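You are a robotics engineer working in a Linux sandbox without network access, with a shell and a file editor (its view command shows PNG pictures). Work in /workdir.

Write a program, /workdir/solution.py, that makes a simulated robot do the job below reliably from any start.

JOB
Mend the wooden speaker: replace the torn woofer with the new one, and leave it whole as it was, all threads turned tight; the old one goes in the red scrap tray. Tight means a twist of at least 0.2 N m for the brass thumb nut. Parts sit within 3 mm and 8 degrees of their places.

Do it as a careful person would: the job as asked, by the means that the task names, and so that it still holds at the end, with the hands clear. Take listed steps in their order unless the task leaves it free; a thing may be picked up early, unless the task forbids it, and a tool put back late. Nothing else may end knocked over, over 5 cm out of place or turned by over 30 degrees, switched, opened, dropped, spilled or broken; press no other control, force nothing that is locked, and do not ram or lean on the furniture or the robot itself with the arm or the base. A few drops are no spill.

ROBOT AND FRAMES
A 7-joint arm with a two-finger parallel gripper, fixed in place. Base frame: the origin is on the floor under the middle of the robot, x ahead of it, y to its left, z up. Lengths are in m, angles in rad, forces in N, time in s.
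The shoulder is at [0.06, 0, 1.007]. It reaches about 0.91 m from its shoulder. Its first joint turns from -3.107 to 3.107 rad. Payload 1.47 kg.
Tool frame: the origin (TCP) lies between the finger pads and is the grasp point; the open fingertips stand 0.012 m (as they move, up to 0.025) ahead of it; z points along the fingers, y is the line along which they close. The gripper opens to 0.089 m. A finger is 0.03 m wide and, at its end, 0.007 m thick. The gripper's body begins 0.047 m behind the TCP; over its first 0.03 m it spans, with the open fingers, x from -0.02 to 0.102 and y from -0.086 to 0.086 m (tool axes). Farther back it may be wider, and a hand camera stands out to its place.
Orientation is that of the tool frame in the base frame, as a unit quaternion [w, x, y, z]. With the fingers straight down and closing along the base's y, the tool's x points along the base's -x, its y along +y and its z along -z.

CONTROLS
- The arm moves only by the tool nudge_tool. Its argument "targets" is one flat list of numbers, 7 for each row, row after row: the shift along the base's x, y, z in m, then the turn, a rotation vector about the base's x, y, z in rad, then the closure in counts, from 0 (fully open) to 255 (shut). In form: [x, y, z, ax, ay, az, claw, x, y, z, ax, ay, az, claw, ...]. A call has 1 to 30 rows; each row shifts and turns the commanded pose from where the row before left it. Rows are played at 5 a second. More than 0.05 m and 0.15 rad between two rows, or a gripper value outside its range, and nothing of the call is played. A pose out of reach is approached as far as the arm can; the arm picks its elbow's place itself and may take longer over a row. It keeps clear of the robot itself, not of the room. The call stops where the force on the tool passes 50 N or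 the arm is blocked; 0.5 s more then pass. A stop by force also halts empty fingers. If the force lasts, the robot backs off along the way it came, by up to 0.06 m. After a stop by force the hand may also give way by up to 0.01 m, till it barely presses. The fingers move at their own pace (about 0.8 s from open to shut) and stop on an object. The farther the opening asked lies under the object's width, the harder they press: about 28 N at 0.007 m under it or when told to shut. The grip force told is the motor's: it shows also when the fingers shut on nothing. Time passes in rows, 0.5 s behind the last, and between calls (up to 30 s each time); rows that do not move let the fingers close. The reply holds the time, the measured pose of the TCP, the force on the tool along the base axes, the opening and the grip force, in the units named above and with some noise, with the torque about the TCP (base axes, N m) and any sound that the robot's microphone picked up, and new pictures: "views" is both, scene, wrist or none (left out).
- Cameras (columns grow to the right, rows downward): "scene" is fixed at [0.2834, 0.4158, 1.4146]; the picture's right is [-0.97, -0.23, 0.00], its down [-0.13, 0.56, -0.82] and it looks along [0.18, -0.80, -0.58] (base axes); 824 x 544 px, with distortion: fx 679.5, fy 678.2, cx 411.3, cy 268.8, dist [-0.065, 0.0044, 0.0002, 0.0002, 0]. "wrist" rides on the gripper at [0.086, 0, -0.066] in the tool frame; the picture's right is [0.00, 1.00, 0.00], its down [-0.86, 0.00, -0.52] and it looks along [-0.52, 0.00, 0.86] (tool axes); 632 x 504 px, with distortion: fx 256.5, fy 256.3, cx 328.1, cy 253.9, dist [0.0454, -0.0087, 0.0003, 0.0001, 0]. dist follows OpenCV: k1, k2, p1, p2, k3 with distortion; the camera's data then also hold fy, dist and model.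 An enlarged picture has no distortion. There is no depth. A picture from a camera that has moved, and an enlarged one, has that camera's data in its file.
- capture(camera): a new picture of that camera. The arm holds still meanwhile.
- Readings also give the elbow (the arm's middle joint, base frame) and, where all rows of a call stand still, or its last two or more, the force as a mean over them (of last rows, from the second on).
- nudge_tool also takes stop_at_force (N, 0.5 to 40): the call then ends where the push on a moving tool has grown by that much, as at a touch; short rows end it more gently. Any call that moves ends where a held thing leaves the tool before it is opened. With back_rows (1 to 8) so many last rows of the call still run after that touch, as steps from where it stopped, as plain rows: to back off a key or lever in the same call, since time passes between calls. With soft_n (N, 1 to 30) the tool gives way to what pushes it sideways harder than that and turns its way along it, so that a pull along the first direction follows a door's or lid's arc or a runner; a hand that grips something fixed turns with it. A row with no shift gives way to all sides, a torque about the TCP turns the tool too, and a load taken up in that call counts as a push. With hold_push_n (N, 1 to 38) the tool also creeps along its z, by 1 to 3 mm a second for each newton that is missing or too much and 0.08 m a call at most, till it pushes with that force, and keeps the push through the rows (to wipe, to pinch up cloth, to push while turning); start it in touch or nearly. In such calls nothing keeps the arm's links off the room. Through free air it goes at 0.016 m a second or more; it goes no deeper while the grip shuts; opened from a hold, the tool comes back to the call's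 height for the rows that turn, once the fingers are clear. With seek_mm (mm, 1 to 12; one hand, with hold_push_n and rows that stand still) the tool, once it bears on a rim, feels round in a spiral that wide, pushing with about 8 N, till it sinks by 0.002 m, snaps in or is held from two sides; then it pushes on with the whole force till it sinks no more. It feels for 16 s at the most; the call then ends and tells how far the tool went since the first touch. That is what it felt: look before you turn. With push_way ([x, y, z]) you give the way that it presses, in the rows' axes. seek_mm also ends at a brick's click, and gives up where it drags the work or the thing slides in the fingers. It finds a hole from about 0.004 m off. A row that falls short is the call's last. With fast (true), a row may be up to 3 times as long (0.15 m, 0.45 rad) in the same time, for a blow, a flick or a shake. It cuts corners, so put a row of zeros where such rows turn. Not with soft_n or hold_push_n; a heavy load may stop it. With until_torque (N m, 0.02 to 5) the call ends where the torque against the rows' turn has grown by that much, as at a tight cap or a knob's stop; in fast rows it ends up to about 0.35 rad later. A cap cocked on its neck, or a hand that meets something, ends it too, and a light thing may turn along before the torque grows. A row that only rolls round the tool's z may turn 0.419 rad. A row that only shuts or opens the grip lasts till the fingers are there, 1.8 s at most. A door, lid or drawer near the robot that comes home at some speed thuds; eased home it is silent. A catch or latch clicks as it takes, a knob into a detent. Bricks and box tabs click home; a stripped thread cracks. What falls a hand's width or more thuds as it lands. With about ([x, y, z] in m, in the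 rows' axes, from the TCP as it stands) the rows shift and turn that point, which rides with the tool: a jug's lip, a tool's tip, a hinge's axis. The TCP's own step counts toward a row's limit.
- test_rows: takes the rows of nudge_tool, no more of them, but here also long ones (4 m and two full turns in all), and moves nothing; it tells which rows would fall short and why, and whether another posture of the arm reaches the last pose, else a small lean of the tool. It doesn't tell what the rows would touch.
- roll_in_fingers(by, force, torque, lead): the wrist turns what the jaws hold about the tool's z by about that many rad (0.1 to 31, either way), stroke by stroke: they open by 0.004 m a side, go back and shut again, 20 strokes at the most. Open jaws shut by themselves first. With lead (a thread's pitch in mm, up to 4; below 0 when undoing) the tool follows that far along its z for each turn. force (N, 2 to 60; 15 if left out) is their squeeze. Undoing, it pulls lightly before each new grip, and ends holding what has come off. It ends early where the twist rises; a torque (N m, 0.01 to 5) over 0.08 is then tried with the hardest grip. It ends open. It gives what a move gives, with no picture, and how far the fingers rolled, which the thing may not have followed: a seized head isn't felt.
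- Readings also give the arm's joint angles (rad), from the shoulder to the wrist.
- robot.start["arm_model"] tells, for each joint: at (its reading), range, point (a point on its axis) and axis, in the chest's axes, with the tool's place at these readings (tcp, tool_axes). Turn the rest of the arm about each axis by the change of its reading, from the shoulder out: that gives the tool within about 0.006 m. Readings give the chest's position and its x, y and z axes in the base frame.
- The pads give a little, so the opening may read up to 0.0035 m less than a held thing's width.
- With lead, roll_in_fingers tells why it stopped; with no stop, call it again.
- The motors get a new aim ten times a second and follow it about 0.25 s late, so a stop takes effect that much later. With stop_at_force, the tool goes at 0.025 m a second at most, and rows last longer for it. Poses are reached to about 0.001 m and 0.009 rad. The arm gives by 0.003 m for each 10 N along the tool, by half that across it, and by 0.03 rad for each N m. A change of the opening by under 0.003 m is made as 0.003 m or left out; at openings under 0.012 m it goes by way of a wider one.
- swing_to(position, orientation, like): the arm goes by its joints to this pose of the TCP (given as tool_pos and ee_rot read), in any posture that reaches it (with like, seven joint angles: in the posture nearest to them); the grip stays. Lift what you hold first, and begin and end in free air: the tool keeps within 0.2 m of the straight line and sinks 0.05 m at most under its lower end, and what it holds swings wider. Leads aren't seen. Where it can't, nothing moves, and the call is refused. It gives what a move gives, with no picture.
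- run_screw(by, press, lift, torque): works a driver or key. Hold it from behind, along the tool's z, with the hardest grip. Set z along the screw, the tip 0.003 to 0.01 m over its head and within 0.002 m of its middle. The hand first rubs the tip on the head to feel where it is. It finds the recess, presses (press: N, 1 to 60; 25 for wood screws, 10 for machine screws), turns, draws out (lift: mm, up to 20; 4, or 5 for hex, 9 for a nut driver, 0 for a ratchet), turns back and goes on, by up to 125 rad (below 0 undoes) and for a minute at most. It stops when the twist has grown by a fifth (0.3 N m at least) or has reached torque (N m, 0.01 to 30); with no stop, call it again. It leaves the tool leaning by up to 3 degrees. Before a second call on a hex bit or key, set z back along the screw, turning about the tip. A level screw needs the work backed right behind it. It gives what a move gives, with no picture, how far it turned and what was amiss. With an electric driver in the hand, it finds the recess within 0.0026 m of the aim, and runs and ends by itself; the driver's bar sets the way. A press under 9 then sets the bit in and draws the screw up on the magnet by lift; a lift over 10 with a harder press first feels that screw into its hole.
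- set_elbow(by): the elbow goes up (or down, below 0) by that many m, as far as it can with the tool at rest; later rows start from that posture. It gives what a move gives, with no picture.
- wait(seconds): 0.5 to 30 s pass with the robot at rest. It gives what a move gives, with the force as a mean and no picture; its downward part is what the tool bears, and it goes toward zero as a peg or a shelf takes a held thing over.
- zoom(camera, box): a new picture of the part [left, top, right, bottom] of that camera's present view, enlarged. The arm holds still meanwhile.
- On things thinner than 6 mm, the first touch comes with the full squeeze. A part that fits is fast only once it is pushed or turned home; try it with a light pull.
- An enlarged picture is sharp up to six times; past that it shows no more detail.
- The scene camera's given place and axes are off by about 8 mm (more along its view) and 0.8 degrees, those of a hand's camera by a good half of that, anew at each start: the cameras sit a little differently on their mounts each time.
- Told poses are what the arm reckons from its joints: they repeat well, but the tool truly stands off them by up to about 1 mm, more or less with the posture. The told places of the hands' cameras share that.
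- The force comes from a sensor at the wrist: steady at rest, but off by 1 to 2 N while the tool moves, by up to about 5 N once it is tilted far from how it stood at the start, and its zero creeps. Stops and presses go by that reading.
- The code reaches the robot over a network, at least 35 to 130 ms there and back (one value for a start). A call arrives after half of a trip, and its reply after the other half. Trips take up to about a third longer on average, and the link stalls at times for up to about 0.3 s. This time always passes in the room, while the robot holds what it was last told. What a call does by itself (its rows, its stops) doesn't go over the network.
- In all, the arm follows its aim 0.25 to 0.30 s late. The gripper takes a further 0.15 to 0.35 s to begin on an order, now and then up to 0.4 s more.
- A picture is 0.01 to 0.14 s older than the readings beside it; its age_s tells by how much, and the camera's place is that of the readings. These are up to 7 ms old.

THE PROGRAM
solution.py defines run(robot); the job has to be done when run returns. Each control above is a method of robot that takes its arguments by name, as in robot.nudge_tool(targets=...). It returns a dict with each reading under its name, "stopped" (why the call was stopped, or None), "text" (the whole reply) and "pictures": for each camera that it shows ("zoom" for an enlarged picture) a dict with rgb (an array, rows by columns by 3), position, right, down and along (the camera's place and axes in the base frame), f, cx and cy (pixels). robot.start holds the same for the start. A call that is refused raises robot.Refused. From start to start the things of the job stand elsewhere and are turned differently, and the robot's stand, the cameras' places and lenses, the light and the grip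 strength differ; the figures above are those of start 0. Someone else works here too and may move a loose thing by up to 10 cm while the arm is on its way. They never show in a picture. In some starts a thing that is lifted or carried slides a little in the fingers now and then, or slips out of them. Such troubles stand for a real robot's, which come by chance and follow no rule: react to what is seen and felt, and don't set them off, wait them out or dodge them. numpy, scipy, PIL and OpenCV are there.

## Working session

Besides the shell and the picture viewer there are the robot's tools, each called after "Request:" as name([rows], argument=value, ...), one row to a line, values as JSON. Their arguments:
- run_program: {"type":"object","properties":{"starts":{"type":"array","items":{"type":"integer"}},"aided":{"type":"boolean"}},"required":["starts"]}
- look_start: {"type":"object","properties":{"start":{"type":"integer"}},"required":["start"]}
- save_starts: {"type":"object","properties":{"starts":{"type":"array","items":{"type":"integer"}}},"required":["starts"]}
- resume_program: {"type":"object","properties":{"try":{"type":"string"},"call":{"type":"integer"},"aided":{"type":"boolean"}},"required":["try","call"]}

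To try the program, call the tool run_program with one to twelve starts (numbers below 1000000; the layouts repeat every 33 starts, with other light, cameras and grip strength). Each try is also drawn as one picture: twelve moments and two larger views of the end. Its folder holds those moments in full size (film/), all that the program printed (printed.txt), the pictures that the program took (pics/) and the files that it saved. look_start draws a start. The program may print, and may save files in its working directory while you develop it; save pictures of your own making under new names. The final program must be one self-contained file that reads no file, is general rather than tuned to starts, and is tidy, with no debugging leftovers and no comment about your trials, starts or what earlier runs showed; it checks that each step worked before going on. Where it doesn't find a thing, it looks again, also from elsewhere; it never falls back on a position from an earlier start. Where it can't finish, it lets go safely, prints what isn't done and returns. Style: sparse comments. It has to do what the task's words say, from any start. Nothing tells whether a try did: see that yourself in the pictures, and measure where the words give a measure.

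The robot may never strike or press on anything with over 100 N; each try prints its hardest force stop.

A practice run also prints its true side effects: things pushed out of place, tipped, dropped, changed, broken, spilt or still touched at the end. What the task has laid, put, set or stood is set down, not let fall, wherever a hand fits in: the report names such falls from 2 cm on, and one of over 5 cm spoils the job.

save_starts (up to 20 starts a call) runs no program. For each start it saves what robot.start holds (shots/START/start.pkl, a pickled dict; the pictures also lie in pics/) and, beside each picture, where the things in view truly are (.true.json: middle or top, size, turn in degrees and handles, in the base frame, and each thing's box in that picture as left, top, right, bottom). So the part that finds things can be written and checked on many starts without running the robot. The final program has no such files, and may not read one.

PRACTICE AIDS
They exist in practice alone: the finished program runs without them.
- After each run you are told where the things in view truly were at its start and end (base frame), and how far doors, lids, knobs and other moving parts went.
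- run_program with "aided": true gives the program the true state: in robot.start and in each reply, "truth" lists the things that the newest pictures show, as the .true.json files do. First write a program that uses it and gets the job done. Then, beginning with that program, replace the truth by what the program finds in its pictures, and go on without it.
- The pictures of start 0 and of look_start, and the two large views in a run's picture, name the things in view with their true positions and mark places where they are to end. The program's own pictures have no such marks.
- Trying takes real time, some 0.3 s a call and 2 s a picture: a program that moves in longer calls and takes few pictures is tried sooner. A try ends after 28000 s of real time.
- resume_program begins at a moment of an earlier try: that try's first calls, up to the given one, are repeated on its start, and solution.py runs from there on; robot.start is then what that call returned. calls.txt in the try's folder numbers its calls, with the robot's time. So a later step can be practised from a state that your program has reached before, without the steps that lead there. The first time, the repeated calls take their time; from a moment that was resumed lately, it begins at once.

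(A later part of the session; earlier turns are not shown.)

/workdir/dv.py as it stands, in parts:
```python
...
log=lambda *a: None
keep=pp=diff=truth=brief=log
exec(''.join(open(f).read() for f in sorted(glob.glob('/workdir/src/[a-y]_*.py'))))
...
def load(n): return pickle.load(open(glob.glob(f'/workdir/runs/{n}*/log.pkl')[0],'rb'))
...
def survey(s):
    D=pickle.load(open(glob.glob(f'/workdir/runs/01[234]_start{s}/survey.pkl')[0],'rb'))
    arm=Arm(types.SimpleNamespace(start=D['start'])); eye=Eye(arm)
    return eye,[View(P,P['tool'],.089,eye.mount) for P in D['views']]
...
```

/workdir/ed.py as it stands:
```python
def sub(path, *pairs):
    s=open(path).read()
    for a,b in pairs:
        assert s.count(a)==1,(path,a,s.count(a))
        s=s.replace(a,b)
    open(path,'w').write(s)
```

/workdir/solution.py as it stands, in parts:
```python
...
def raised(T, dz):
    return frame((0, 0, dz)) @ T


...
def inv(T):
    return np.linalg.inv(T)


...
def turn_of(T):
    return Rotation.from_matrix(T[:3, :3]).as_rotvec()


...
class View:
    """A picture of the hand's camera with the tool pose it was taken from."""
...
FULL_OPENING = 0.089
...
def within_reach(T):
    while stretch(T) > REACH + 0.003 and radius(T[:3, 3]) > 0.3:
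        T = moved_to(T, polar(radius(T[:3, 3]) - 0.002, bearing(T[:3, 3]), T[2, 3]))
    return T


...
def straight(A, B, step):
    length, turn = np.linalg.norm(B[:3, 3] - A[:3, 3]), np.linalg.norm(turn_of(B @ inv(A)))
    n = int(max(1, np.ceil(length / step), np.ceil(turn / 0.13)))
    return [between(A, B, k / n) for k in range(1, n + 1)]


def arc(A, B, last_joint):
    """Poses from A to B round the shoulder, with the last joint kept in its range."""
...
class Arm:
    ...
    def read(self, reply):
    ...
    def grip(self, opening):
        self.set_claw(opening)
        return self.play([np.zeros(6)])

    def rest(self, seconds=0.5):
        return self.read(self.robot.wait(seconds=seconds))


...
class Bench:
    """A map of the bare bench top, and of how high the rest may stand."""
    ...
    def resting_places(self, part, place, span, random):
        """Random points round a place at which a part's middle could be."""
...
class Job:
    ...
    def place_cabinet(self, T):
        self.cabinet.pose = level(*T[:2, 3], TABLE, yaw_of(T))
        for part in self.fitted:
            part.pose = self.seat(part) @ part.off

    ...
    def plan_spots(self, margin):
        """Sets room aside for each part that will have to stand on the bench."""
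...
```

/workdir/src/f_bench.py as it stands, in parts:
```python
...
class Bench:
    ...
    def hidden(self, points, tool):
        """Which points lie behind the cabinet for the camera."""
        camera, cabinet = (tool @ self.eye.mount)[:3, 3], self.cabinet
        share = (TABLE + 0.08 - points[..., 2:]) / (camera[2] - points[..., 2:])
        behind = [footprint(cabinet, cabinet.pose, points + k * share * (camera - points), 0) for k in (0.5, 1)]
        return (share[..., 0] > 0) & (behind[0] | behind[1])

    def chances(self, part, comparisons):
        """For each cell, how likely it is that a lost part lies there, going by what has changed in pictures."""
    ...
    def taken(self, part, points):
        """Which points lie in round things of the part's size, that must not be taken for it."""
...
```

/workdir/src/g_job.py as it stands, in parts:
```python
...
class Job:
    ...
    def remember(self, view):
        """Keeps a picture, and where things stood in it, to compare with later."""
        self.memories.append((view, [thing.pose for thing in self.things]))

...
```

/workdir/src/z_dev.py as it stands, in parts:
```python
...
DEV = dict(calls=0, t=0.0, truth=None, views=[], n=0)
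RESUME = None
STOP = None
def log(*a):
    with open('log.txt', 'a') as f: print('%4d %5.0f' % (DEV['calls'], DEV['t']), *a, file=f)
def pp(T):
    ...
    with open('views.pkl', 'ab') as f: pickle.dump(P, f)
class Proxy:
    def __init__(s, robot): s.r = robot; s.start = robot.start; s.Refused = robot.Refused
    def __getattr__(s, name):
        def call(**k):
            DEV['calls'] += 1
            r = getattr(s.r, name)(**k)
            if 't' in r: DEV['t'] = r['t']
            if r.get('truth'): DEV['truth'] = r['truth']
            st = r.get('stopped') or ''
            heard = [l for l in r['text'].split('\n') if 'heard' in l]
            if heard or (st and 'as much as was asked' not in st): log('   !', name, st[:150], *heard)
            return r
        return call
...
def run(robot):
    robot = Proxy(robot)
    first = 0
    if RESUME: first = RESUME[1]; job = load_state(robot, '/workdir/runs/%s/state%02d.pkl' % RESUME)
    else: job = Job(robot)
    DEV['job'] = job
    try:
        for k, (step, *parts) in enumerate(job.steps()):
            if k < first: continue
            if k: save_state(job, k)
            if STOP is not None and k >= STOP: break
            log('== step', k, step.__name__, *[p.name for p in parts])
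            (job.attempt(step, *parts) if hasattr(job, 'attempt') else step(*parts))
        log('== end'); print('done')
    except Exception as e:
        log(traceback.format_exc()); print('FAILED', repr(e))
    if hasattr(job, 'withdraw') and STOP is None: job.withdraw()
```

```bash
cd /workdir && sed -i 's/^keep=pp=/keep=keepmap=pp=/' dv.py && python - <<'EOF'
from ed import sub
sub('src/z_dev.py',
("STOP = None\n","STOP = None\nDROPS = 0\n"),
("class Proxy:","""def keepmap(chances):
    cv2.imwrite('chances%04d.png' % DEV['calls'], np.uint8(np.clip(chances[::-1] * 255, 0, 255)))
def inject(job, rng):
    plain = Arm.travel
    def travel(arm, T, cruise):
        if not (DEV.get('drop') and job.held): return plain(arm, T, cruise)
        DEV['drop'] = False
        up, over = (within_reach(raised(P, max(0, cruise - P[2, 3]))) for P in (arm.tool, T))
        rows, last = [], arm.tool
        for pose, step in [(P, 0.045) for P in (up, up, *arc(up, over, arm.joints[6]), over)] + [(T, 0.02)]:
            for P in straight(last, pose, step):
                rows.append([*(P[:3, 3] - last[:3, 3]), *turn_of(P @ inv(last))]); last = P
        rows = [[0] * 6] * 2 + rows[:27]
        k = int(rng.integers(0, max(1, len(rows) - 2)))
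        wide = 255 * (1 - (job.width + 0.008) / FULL_OPENING)
        arm.read(arm.robot.nudge_tool(targets=[float(v) for i, r in enumerate(rows[:k + 3]) for v in (*r, 255 if i < k else wide)]))
        arm.rest(1); arm.grip(0)
        log('DROP', job.held.name, k, len(rows), arm.tool[:3, 3] * 100)
        return False
    Arm.travel = travel
class Proxy:"""),
("""    try:
        for k, (step""","""    rng = np.random.default_rng(int(robot.start['pictures']['wrist']['rgb'].astype(int).sum())); inject(job, rng)
    steps = [1, 2, 3, 4, 5, 6, 7, 8, 9, 10, 11, 15, 16, 17]; w = np.array([1, 1, 1, 3, 3, 1, 1, 1, 1, 2, 2, 1, 1, 1.0])
    drops = rng.choice(steps, DROPS, replace=False, p=w / w.sum()) if isinstance(DROPS, int) else DROPS
    try:
        for k, (step"""),
("""            log('== step', k,""","""            DEV['drop'] = k in drops
            log('== step', k,"""))
EOF
./build.sh dev None && sed -i 's/^DROPS = 0/DROPS = 4/' solution.py && python - <<'EOF'
# smoke test of the new pieces offline
from dv import *
F=pickle.load(open('found.pkl','rb')); s=3
D=pickle.load(open(glob.glob(f'/workdir/runs/01[234]_start{s}/survey.pkl')[0],'rb'))
job=Job(types.SimpleNamespace(start=D['start'])); eye=job.eye
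V=[View(P,P['tool'],.089,eye.mount) for P in D['views']]
job.place_cabinet(F[s]['speaker cabinet']); job.woofer.pose,job.tray.pose=F[s]['woofer'],F[s]['scrap tray']
B=job.bench=Bench(eye,V,job.cabinet,job.tray,job.things); print(job.plan_spots(.02))
for v in V: job.remember(v)
for p in (job.nuts[0],job.ring,job.woofer):
    t0=time.time(); c=B.chances(p,[(v,ps,v) for v,ps in job.memories]); print(c.max(),c.mean(),time.time()-t0)
    m=B.resting_places(p,p.pose[:3,3],.04,job.random); print(m.shape,B.taken(p,m[0]),B.hidden(m[0],V[0].tool))
EOF
```

```text
1844 solution.py
True
0.30000001192092896 0.01586109542123593 0.23374152183532715
(208563, 3) False False
0.30000001192092896 0.01583549494573729 0.23228955268859863
(260141, 3) False False
0.30000001192092896 0.016268865988430112 0.22249341011047363
(600000, 3) False False
```

Request:
run_program(starts=[36,38,37,39], aided=true)

```text
start 36: the program ran to its end; ended at 5439 s after 3063 calls; force stops 0; side effects: sp nut0 on the floor; picture: runs/023_start36/film.png
truly, at the start (base frame, m): speaker cabinet middle [0.589, 0.055, 0.796], turned -41.0 degrees; woofer middle [0.839, 0.168, 0.774], turned 29.0 degrees; clamp ring middle [0.562, 0.079, 0.832], turned -41.0 degrees; brass thumb nut middle [0.517, 0.027, 0.845], turned -41.0 degrees; brass thumb nut middle [0.607, 0.131, 0.845], turned -41.0 degrees; red terminal cap middle [0.609, 0.014, 0.836], turned -41.0 degrees; black terminal cap middle [0.633, 0.041, 0.836], turned -41.0 degrees; wire guard middle [0.589, 0.055, 0.852], turned -41.0 degrees; torn woofer middle [0.574, 0.068, 0.806], turned -41.0 degrees; scrap tray top [0.64, 0.294, 0.744], turned -45.0 degrees
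truly, at the end (base frame, m): speaker cabinet middle [0.589, 0.055, 0.796], turned -41.0 degrees; woofer middle [0.575, 0.068, 0.806], turned -41.0 degrees; clamp ring middle [0.563, 0.079, 0.832], turned -41.0 degrees; brass thumb nut middle [0.607, 0.131, 0.845], turned -83.0 degrees; red terminal cap middle [0.695, -0.105, 0.749], turned -50.0 degrees; black terminal cap middle [0.739, -0.06, 0.749], turned -50.0 degrees; wire guard middle [0.325, 0.319, 0.768], turned 39.0 degrees; torn woofer middle [0.64, 0.294, 0.778], turned -45.0 degrees; red scrap tray middle [0.64, 0.294, 0.755], turned -45.0 degrees
the hand was stopped on its way; trying again
the hand was stopped on its way; trying again
the hand was stopped on its way; trying again
the hand was stopped on its way; trying again
the hand was stopped on its way; trying again
the hand was stopped on its way; trying again
the hand was stopped on its way; trying again
the hand was stopped on its way; trying again
the hand was stopped on its way; trying again
the hand was stopped on its way; trying again
FAILED Unfinished('one step went wrong time after time')

start 38: the program ran to its end; ended at 3974 s after 2084 calls; force stops 0; side effects: sp nut0 on the floor; picture: runs/023_start38/film.png
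truly, at the start (base frame, m): speaker cabinet middle [0.573, 0.089, 0.796], turned -39.0 degrees; woofer middle [0.875, 0.101, 0.774], turned -156.0 degrees; clamp ring middle [0.545, 0.112, 0.832], turned -39.0 degrees; brass thumb nut middle [0.502, 0.058, 0.845], turned -39.0 degrees; brass thumb nut middle [0.588, 0.166, 0.845], turned -39.0 degrees; red terminal cap middle [0.594, 0.049, 0.836], turned -39.0 degrees; black terminal cap middle [0.617, 0.077, 0.836], turned -39.0 degrees; wire guard middle [0.573, 0.089, 0.852], turned -39.0 degrees; torn woofer middle [0.558, 0.101, 0.806], turned -39.0 degrees; scrap tray top [0.64, 0.294, 0.744], turned -45.0 degrees; red scrap tray middle [0.64, 0.294, 0.755], turned -45.0 degrees; blue channel board middle [0.38, 0.54, 0.756], turned -45.0 degrees
truly, at the end (base frame, m): speaker cabinet middle [0.573, 0.089, 0.796], turned -39.0 degrees; woofer middle [0.875, 0.101, 0.774], turned -156.0 degrees; clamp ring middle [0.545, 0.112, 0.832], turned -39.0 degrees; brass thumb nut middle [0.481, 0.255, 0.747], turned 157.0 degrees; red terminal cap middle [0.226, 0.406, 0.749], turned 40.0 degrees; black terminal cap middle [0.276, 0.45, 0.749], turned 20.0 degrees; wire guard middle [0.34, 0.33, 0.768], turned 40.0 degrees; torn woofer middle [0.557, 0.101, 0.806], turned -39.0 degrees; scrap tray top [0.64, 0.294, 0.744], turned -45.0 degrees; red scrap tray middle [0.64, 0.294, 0.755], turned -45.0 degrees
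the hand was stopped on its way; trying again
the black cap did not come down where it should; trying again
the hand was stopped on its way; trying again
the hand was stopped on its way; trying again
the hand was stopped on its way; trying again
the fingers met something over the thumb nut; trying again
the fingers met something over the thumb nut; trying again
FAILED Unfinished('the thumb nut was not found')

start 37: the program ran to its end; ended at 2086 s after 1085 calls; force stops 0; side effects: none; picture: runs/023_start37/film.png
truly, at the start (base frame, m): speaker cabinet middle [0.442, 0.134, 0.796], turned -45.0 degrees; woofer middle [0.696, 0.072, 0.774], turned 120.0 degrees; clamp ring middle [0.417, 0.16, 0.832], turned -45.0 degrees; brass thumb nut middle [0.368, 0.111, 0.845], turned -45.0 degrees; brass thumb nut middle [0.466, 0.208, 0.845], turned -45.0 degrees; red terminal cap middle [0.459, 0.091, 0.836], turned -45.0 degrees; black terminal cap middle [0.485, 0.117, 0.836], turned -45.0 degrees; wire guard middle [0.442, 0.134, 0.852], turned -45.0 degrees; torn woofer middle [0.429, 0.148, 0.806], turned -45.0 degrees; scrap tray top [0.498, 0.364, 0.744], turned -45.0 degrees
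truly, at the end (base frame, m): speaker cabinet middle [0.441, 0.133, 0.796], turned -45.0 degrees; woofer middle [0.427, 0.147, 0.806], turned -45.0 degrees; clamp ring middle [0.415, 0.158, 0.832], turned -45.0 degrees; brass thumb nut middle [0.366, 0.109, 0.845], turned 171.0 degrees; brass thumb nut middle [0.464, 0.207, 0.845], turned -29.0 degrees; red terminal cap middle [0.458, 0.09, 0.836], turned -102.0 degrees; black terminal cap middle [0.483, 0.116, 0.836], turned -40.0 degrees; wire guard middle [0.441, 0.133, 0.852], turned -45.0 degrees; torn woofer middle [0.499, 0.364, 0.778], turned -45.0 degrees; scrap tray top [0.498, 0.364, 0.744], turned -45.0 degrees; red scrap tray middle [0.498, 0.364, 0.755], turned -45.0 degrees
the hand was stopped on its way; trying again
the new woofer is not where it was; trying again
the hand was stopped on its way; trying again
the fingers met something over the thumb nut; trying again
the fingers met something over the thumb nut; trying again
the fingers met something over the thumb nut; trying again
the hand was stopped on its way; trying again
the hand was stopped on its way; trying again
done

start 39: the program ran to its end; ended at 1731 s after 909 calls; force stops 0; side effects: none; picture: runs/023_start39/film.png
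truly, at the start (base frame, m): speaker cabinet middle [0.536, 0.113, 0.796], turned -56.0 degrees; woofer middle [0.787, -0.051, 0.774], turned 107.0 degrees; clamp ring middle [0.516, 0.143, 0.832], turned -56.0 degrees; brass thumb nut middle [0.459, 0.104, 0.845], turned -56.0 degrees; brass thumb nut middle [0.573, 0.181, 0.845], turned -56.0 degrees; red terminal cap middle [0.545, 0.068, 0.836], turned -56.0 degrees; black terminal cap middle [0.574, 0.088, 0.836], turned -56.0 degrees; wire guard middle [0.536, 0.113, 0.852], turned -56.0 degrees; torn woofer middle [0.525, 0.129, 0.806], turned -56.0 degrees; scrap tray top [0.675, 0.274, 0.744], turned -60.0 degrees; red scrap tray middle [0.675, 0.274, 0.755], turned -60.0 degrees
truly, at the end (base frame, m): speaker cabinet middle [0.535, 0.113, 0.796], turned -56.0 degrees; woofer middle [0.525, 0.129, 0.806], turned -56.0 degrees; clamp ring middle [0.515, 0.142, 0.832], turned -56.0 degrees; brass thumb nut middle [0.458, 0.104, 0.845], turned 82.0 degrees; brass thumb nut middle [0.572, 0.181, 0.845], turned -112.0 degrees; red terminal cap middle [0.544, 0.068, 0.836], turned -44.0 degrees; black terminal cap middle [0.574, 0.088, 0.836], turned -51.0 degrees; wire guard middle [0.535, 0.113, 0.852], turned -56.0 degrees; torn woofer middle [0.672, 0.273, 0.778], turned -60.0 degrees; red scrap tray middle [0.675, 0.275, 0.755], turned -60.0 degrees
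the hand was stopped on its way; trying again
the thumb nut did not come down where it should; trying again
the hand was stopped on its way; trying again
the hand was stopped on its way; trying again
the hand was stopped on its way; trying again
the hand was stopped on its way; trying again
the hand was stopped on its way; trying again
the thumb nut did not come down where it should; trying again
the fingers missed the thumb nut; trying again
done
```

```bash
cd /workdir; cat > rl.sh <<'EOF'
#!/bin/bash
# rl.sh run : the recoveries of a run, condensed
awk '/DROP|RETRY/{on=1} /== step/{if(on)print; on=0} on' runs/$1/log.txt | grep -v 'settled\|stroke\|  cabinet\|locate cabinet\|^  File\|^    \S\|~~~\|pull \|lift w' | sed 's/stopped in row \([0-9]*\): FORCE/F\1/; s/ T\[[^]]*\]//; s/  */ /g; s/thumb nut/nut/; s/true-est/te/; s/ yaw [-0-9.]*//' | cut -c1-${W:-150}
EOF
chmod +x rl.sh; ./rl.sh 023_start36 | head -70
```

```text
 137 262 DROP nut 11 15 [44.48 18.93 82.72]
 137 262 RETRY the hand was stopped on its way w0.0000 F[-0.4 0.4 -0.8] j7 -0.24 
 151 278 examine nut [44.51 18.96 74.98] (0.4450 0.1903 0.7413 y143.6 t0.9) 1.0 0.48 te [-0.07 -0.21 -1.3 ] tilt 0
 160 297 examine nut [44.51 19.02 75.1 ] (0.4446 0.1906 0.7400 y143.7 t2.0) 1.0 0.52 te [ 0.3 -0.35 -0.04] tilt 0
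 160 297 sought 0.52
 160 297 odd grip (0.4433 0.1952 0.7705 y106.5 t0.4) lean -0.04 left 0.00 w 0.0255 cost 0.9 [0.]
 168 320 grasp nut [0.16 -0.13 0.30 mm | 0.3 -0.2 -0.0 deg] 0.01 w0.0259 F[-0.6 0.4 -0.2] j7 -1.34 
 172 331 hold nut [0.50 -0.01 0.17 mm | -0.0 -1.8 -0.0 deg] 0.82 0.35 te [ 0. -0.76 0.11] tilt 2
 174 336 lower 3.5 [0.15 0.21 0.34] w0.0259 F[-0.4 0.3 0.1] j7 -2.02 F6
 179 345 locate nut (0.4702 0.2044 0.7391 y0.0 t0.0) 0.8 [0.50 -0.45 -0.89 mm | 0.0 -0.0 30.0 deg] te [0.8 0.64 0.89] tilt 0
 180 345 == step 5 take_off nut
 304 572 DROP new woofer 17 29 [44.89 43.24 94.44]
 304 572 RETRY the hand was stopped on its way w0.0000 F[0.4 0. 0.2] j7 0.35 
 318 590 examine new woofer [45.28 43.53 79.3 ] (0.4589 0.4108 0.7466 y36.7 t11.3) 0.98 0.7 te [ 0.21 -0.55 0.6 ] tilt 11
 327 608 examine new woofer [45.41 40.16 79.86] (0.4591 0.4102 0.7467 y36.7 t11.2) 0.98 0.75 te [0.06 0.03 0.56] tilt 11
 327 608 sought 0.75
 327 608 odd grip (0.4532 0.3996 0.8185 y67.1 t2.8) lean -0.15 left 0.00 w 0.0220 cost 0.9 [0.]
 334 630 grasp new woofer [0.14 -0.50 0.10 mm | -0.0 0.0 -0.5 deg] 0.05 w0.0221 F[-0.1 -0.3 -0.1] j7 -0.29 
 338 645 hold new woofer [0.35 0.13 -0.26 mm | -0.2 -0.1 0.2 deg] 0.65 0.37 te [ 0.07 -0.64 -0.02] tilt 0
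 340 650 lower 3.5 [-0.04 0.49 -0.05] w0.0221 F[-0.4 -0.1 -2.8] j7 0.14 F6
 349 666 locate new woofer (0.2000 0.4301 0.7398 y39.9 t0.0) 0.87 [0.07 0.03 -0.23 mm | -0.0 0.0 -0.1 deg] te [ 0.3 0.36 -0.27] tilt 0
 353 671 last look new woofer [0.22 0.06 -0.02 mm | -0.0 0.0 0.0 deg] 0.76 te [ 0.18 0.17 -0.48] tilt 0
 359 678 grasp new woofer [-0.44 -0.04 -0.10 mm | -0.0 0.1 0.0 deg] 0.0 w0.0221 F[-0.5 0. 0.2] j7 0.68 
 365 690 hold new woofer [-0.23 0.08 -0.11 mm | -0.1 0.1 -0.0 deg] 0.69 0.69 te [ 0.55 -0.6 0.02] tilt 0
 371 700 lower 4 [ 0.27 0.12 -0.21] w0.0221 F[ 0. -0.5 -2.5] j7 0.85 F6
 372 702 lower 6 [ 0.37 0.22 -0.31] w0.0221 F[-0.6 -0.3 -2. ] j7 0.85 F4
 375 704 inspect new woofer [0.39 0.57 0.01 mm | -0.0 -0.1 -0.1 deg] 0.67 0.8 te [ 0.05 -0.29 -0.52] tilt 0
 375 704 == step 9 put_on clamp ring
 482 890 DROP nut 10 13 [51.68 2.74 89.19]
 482 890 RETRY the hand was stopped on its way w0.0000 F[ 0.3 -0.3 0.2] j7 -2.37 
 496 908 examine nut [51.68 2.74 86.28] (0.5317 0.0699 0.8328 y-56.7 t69.5) 0.35 0.19 te [81.72 62.39 9.77] tilt 0
 518 951 try [51.5 1.5 74. ] 0.3
 527 965 examine nut [51.5 1.5 84.78] (0.4671 0.0338 0.8287 y-44.6 t59.5) -0.51 0.27 te [135.86 92.67 19.87] tilt 0
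 536 985 examine nut [47.27 4.01 82.37] none False 0.0 
 536 985 try [54.5 2. 74. ] 0.3
 545 1000 examine nut [54.5 2. 84.78] (0.5150 -0.0083 0.8282 y-170.3 t52.1) -0.61 0.2 te [ 88.26 135.16 21.1 ] tilt 0
 554 1019 examine nut [52.02 -0.25 82.22] none False 0.0 
 554 1019 try [48.5 3. 74. ] 0.3
 563 1039 examine nut [48.5 3. 74.98] (0.4638 -0.0117 0.7786 y134.8 t85.0) -0.09 0.39 te [138.31 137.72 66.97] tilt 0
 572 1061 examine nut [47.06 -0.48 77.78] none False 0.0 
 572 1061 try [53.5 5.5 74. ] 0.3
 581 1070 examine nut [53.5 5.5 81.58] (0.5563 0.0658 0.7900 y18.3 t69.2) -0.35 0.24 te [49.15 71.55 57.43] tilt 0
 590 1089 examine nut [55.84 5.69 78.66] (0.5527 0.0473 0.7855 y59.4 t69.9) 0.34 0.25 te [55.29 77.21 57.12] tilt 0
 590 1089 try [53. -1.5 74. ] 0.3
 599 1111 examine nut [53. -1.5 74.98] (0.5051 -0.0325 0.7544 y114.0 t78.0) -0.21 0.29 te [106.73 168.33 92.02] tilt 0
 608 1133 examine nut [49.84 -3.92 75.24] none False 0.0 
 608 1133 try [56.5 5. 74. ] 0.3
 617 1148 examine nut [56.5 5. 81.58] (0.5163 0.0757 0.8234 y143.6 t56.8) -0.55 0.25 te [84.91 54.56 25.43] tilt 0
 626 1168 examine nut [52.44 7.67 81.81] (0.5272 0.0741 0.8236 y170.8 t67.5) 0.38 0.16 te [86.2 57.94 18.7 ] tilt 0
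 626 1168 try [53. 8.5 74. ] 0.3
 635 1184 examine nut [53. 8.5 81.58] (0.5173 0.0675 0.8324 y92.6 t63.8) -0.44 0.21 te [83.59 62.04 15.66] tilt 0
 644 1203 examine nut [52.58 6.95 82.81] (0.5296 0.0756 0.8277 y-99.9 t64.3) 0.43 0.16 te [83.6 56.41 14.24] tilt 0
 644 1203 try [57.5 1.5 74. ] 0.3
 653 1219 examine nut [57.5 1.5 84.78] (0.5332 -0.0224 0.8297 y-178.1 t49.9) -0.64 0.25 te [ 70.23 149.4 19.83] tilt 0
 662 1238 examine nut [53.82 -1.68 82.34] none False 0.0 
 662 1238 try [56. 8.5 74. ] 0.3
 671 1253 examine nut [56. 8.5 81.58] (0.5351 0.0715 0.8157 y122.5 t59.1) 0.51 0.25 te [77.8 60.65 25.7 ] tilt 0
 680 1272 examine nut [52.69 6.99 82.07] (0.5295 0.0746 0.8274 y121.5 t64.4) 0.43 0.15 te [83.75 57.42 14.62] tilt 0
 680 1272 try [56. -3.5 74. ] 0.3
 690 1297 examine nut [56. -3.5 74.98] (0.5239 -0.0686 0.7848 y-41.9 t83.1) -0.12 0.29 te [ 78.26 194.61 61.09] tilt 0
 699 1320 examine nut [53.07 -6.17 78.36] none False 0.0 
 699 1320 try [59.5 6.5 74. ] 0.3
 708 1329 examine nut [59.5 6.5 81.58] (0.6129 0.0832 0.8416 y-90.7 t77.2) 0.22 0.21 te [ 0.92 48.61 1.86] tilt 0
 717 1348 examine nut [60.34 8.21 84.37] (0.6112 0.0863 0.8358 y-87.8 t74.0) 0.28 0.24 te [ 2.5 45.75 7.31] tilt 0
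 717 1348 try [59. 9.5 74. ] 0.3
 726 1365 examine nut [59. 9.5 81.58] (0.5989 0.0881 0.8120 y179.9 t51.2) 0.63 0.22 te [13.41 44.14 28.64] tilt 0
 735 1385 examine nut [59.15 8.64 81.81] (0.5851 0.0809 0.8259 y34.7 t53.9) -0.59 0.22 te [16.25 49.4 23.19] tilt 0
 735 1385 try [57.5 -6.5 74. ] 0.3
 744 1404 examine nut [57.5 -6.5 74.98] (0.5383 -0.0326 0.8042 y-40.1 t89.6) 0.01 0.29 te [ 64.24 158.2 40.74] tilt 0
 753 1425 examine nut [54.45 -2.51 80.43] none False 0.0 
```

```bash
cd /workdir && ./rl.sh 023_start38 | head -75
```

```text
 77 144 DROP black cap 7 28 [50.13 24.65 90.51]
 77 144 RETRY the hand was stopped on its way w0.0000 F[ 0. -0.1 0.1] j7 0.70 
 91 159 examine black cap [49.74 24.71 74.9 ] (0.5358 0.2237 0.8147 y-38.9 t87.0) 0.05 0.29 te [-95.5 50.09 -67.22] tilt 90
 100 176 examine black cap [53.01 21.67 81.52] (0.5372 0.2223 0.8184 y-56.4 t66.6) 0.4 0.33 te [-97.47 50.84 -74.32] tilt 90
 121 209 try [44.5 25.5 74. ] 0.83
 130 220 examine black cap [44.5 25.5 74.9] (0.4243 0.2687 0.7481 y72.1 t89.8) 0.0 0.4 te [ 0.17 0.38 -0.11] tilt 90
 139 239 examine black cap [43.29 26.59 74.81] (0.4241 0.2688 0.7483 y-112.9 t87.9) 0.04 0.38 te [ 0.42 0.31 -0.62] tilt 90
 139 239 try [50. 19. 74.] 0.77
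 148 256 examine black cap [50. 19. 83.1] (0.5328 0.2123 0.8126 y96.6 t3.3) 1.0 0.33 te [-99.36 53.66 -74.56] tilt 90
 148 256 try [43. 28.5 74. ] 0.77
 157 275 examine black cap [43. 28.5 74.9] (0.4240 0.2689 0.7489 y73.2 t89.7) -0.01 0.45 te [ 0.47 0.07 -0.85] tilt 90
 166 293 examine black cap [43.26 26.62 74.89] (0.4238 0.2686 0.7478 y-109.5 t87.3) 0.05 0.43 te [ 0.7 0.34 -0.26] tilt 90
 166 293 sought 0.55
 166 293 odd grip (0.4342 0.2654 0.7709 y-17.2 t7.8) lean 1.66 left 0.51 w 0.0160 cost 2.9 [0.01]
 170 311 grasp black cap [0.45 0.18 -0.66 mm | 0.0 0.0 -0.3 deg] 0.14 w0.0155 F[-0.3 0.1 0.3] j7 1.38 
 177 335 lower 3.5 [-0.51 0.32 11.16] w0.0155 F[-0.6 -0.5 0.3] j7 1.76 
 177 335 RETRY the black cap did not come down where it should w0.0155 F[-0.6 -0.5 0.3] j7 1.76 
 179 339 ! nudge_tool stopped in row 4: the held thing left the tool; the commanded pose is now the measured one
 179 339 RETRY the hand was stopped on its way w0.0000 F[-1. -0.3 0.2] j7 1.63 stopped in row 4: the held thing left the tool; the commanded pose is n
 195 364 examine black cap [ 6.05 59.58 74.9 ] (0.0481 0.5620 0.7690 y113.1 t23.6) -0.92 0.05 te [ 11.65 -59.06 -11.85] tilt 90
 212 395 try [ 6. 51.5 74. ] 0.86
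 222 408 examine black cap [ 6. 51.5 74.9] (0.0582 0.4888 0.7487 y-0.4 t89.7) -0.01 0.55 te [ 0.72 0.25 -0.66] tilt 90
 231 427 examine black cap [ 5.83 49.78 74.87] (0.0582 0.4885 0.7485 y179.8 t89.6) -0.01 0.45 te [ 0.84 0.52 -0.45] tilt 90
 231 427 sought 0.59
 231 427 odd grip (0.0582 0.5098 0.7696 y90.0 t18.3) lean 1.26 left 0.11 w 0.0160 cost 1.9 [0.]
 236 445 grasp black cap [0.24 0.14 -0.05 mm | 0.3 0.0 0.3 deg] 0.32 w0.0155 F[-0.3 0.1 0.2] j7 0.22 
 241 462 lower 3.5 [-0.1 -0.56 -0.61] w0.0155 F[-0.6 -0.9 1.2] j7 0.18 F6
 254 478 examine black cap [-2.5 59. 74.9] (-0.0254 0.5901 0.7404 y98.4 t0.7) 1.0 0.54 te [ 0.4 -0.18 -1.36] tilt 0
 263 497 examine black cap [-2.54 59.02 74.94] (-0.0253 0.5892 0.7401 y-142.9 t0.8) 1.0 0.55 te [ 0.33 0.65 -1.09] tilt 0
 263 497 sought 0.55
 263 497 odd grip (-0.0215 0.5851 0.7739 y-49.1 t1.6) lean -0.04 left 0.00 w 0.0160 cost 1.1 [0.]
 270 519 grasp black cap [0.50 -0.27 0.02 mm | -0.1 -0.2 0.0 deg] 0.03 w0.0155 F[-0.3 0.1 0.2] j7 2.54 
 275 537 hold black cap [1.10 0.41 -0.56 mm | 0.7 -1.7 0.0 deg] 0.64 0.31 te [ 0.29 -0.35 0.1 ] tilt 1
 277 542 lower 3.5 [ 0.53 0.37 -0.32] w0.0155 F[-0.1 0. 0.5] j7 -2.43 F7
 282 552 locate black cap (0.2759 0.4502 0.7397 y0.0 t0.0) 0.54 [0.88 -0.11 -0.26 mm | -0.0 0.0 -20.0 deg] te [ 0.14 -0.2 -0.74] tilt 0
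 283 552 == step 4 take_off nut
 378 768 DROP nut 11 29 [47.17 9.81 90.41]
 378 768 RETRY the hand was stopped on its way w0.0000 F[-0.5 -0.2 -0.1] j7 0.52 
 392 784 examine nut [47.2 9.8 83.17] (0.4473 0.0606 0.8231 y-65.6 t54.1) -0.59 0.26 te [ 30.14 190.02 -71.98] tilt 0
 401 804 examine nut [45.23 6.67 81.74] none False 0.0 
 418 828 try [47. 10. 74.] 0.3
 427 839 examine nut [47. 10. 83.17] (0.4480 0.0598 0.8220 y156.5 t53.0) -0.6 0.31 te [ 29.53 190.83 -70.79] tilt 0
 436 859 examine nut [45.28 6.59 81.61] none False 0.0 
 436 859 try [50. 10. 74.] 0.3
 445 873 examine nut [50. 10. 83.17] (0.4633 0.0584 0.8336 y132.4 t50.0) -0.64 0.32 te [ 14.36 192.39 -82.08] tilt 0
 454 893 examine nut [46.8 6.43 82.73] none False 0.0 
 454 893 try [44. 10. 74.] 0.3
 463 902 examine nut [44. 10. 84.17] (0.4508 0.0580 0.8220 y-57.0 t58.0) -0.53 0.27 te [ 26.47 192.39 -71.26] tilt 0
 472 922 examine nut [45.6 6.44 81.68] none False 0.0 
 472 922 try [45.5 7. 74. ] 0.3
 482 943 examine nut [45.5 7. 74.98] (0.4519 0.0588 0.7427 y-34.6 t85.4) 0.08 0.35 te [ 24.75 190.72 3.76] tilt 0
 492 971 examine nut [45.8 6.64 74.35] (0.4560 0.0662 0.7460 y-29.0 t83.4) 0.11 0.37 te [ 20.61 183.38 0.15] tilt 0
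 492 971 try [46. 13. 74.] 0.3
 501 989 examine nut [46. 13. 83.17] (0.4447 0.1007 0.8416 y121.6 t68.4) 0.37 0.26 te [ 40.96 158.88 -97.15] tilt 0
 510 1009 examine nut [43.82 9.43 84.52] none False 0.0 
 510 1009 try [43. 13. 74.] 0.3
 519 1021 examine nut [43. 13. 74.98] (0.4389 0.1318 0.8114 y11.1 t78.1) 0.21 0.31 te [ 36.72 127.45 -65.87] tilt 0
 528 1046 examine nut [44.64 12.59 81.34] (0.4322 0.1289 0.8095 y59.5 t61.4) 0.48 0.25 te [ 44. 130. -65.8] tilt 0
 528 1046 try [51.5 13. 74. ] 0.3
 537 1064 examine nut [51.5 13. 81.58] (0.5019 0.1188 0.8294 y98.2 t54.4) -0.58 0.22 te [-26.36 137.77 -78.38] tilt 0
 546 1084 examine nut [50.95 11.66 82.38] (0.5029 0.1180 0.8314 y96.3 t54.3) -0.58 0.22 te [-27.35 138.44 -80.27] tilt 0
 546 1084 try [48.5 4.5 74. ] 0.3
 555 1106 examine nut [48.5 4.5 74.98] none False 0.0 
 555 1106 try [42.5 7. 74. ] 0.3
 564 1128 examine nut [42.5 7. 74.98] (0.4179 0.0320 0.7459 y-170.4 t74.3) -0.27 0.29 te [ 58.44 218.16 2.96] tilt 0
 573 1149 examine nut [42.44 3.87 74.33] (0.4168 0.0423 0.7402 y-61.8 t70.2) -0.34 0.18 te [ 59.53 208.06 9.22] tilt 0
 573 1149 try [53. 10. 74.] 0.3
 582 1164 examine nut [53. 10. 81.58] (0.5085 0.1027 0.8393 y128.3 t45.8) -0.7 0.24 te [-32.37 151.16 -87.42] tilt 0
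 591 1184 examine nut [51.53 10.43 83.25] (0.5137 0.1043 0.8314 y-176.2 t64.9) 0.42 0.16 te [-26.45 151.75 -87.41] tilt 0
 591 1184 try [45.5 4. 74. ] 0.3
 600 1201 examine nut [45.5 4. 74.98] (0.4653 -0.0048 0.7470 y136.1 t87.4) -0.05 0.19 te [ 10.93 254.69 0.36] tilt 0
 600 1201 try [47. 16. 74.] 0.3
 609 1223 examine nut [47. 16. 74.98] (0.4282 0.1304 0.7422 y58.9 t87.2) -0.05 0.26 te [ 47.33 129.02 5.12] tilt 0
 619 1247 examine nut [43.58 12.43 74.17] (0.4231 0.1231 0.7381 y-119.6 t87.2) -0.05 0.28 te [ 52.48 136.23 9.25] tilt 0
 619 1247 try [41. 10. 74.] 0.3
```

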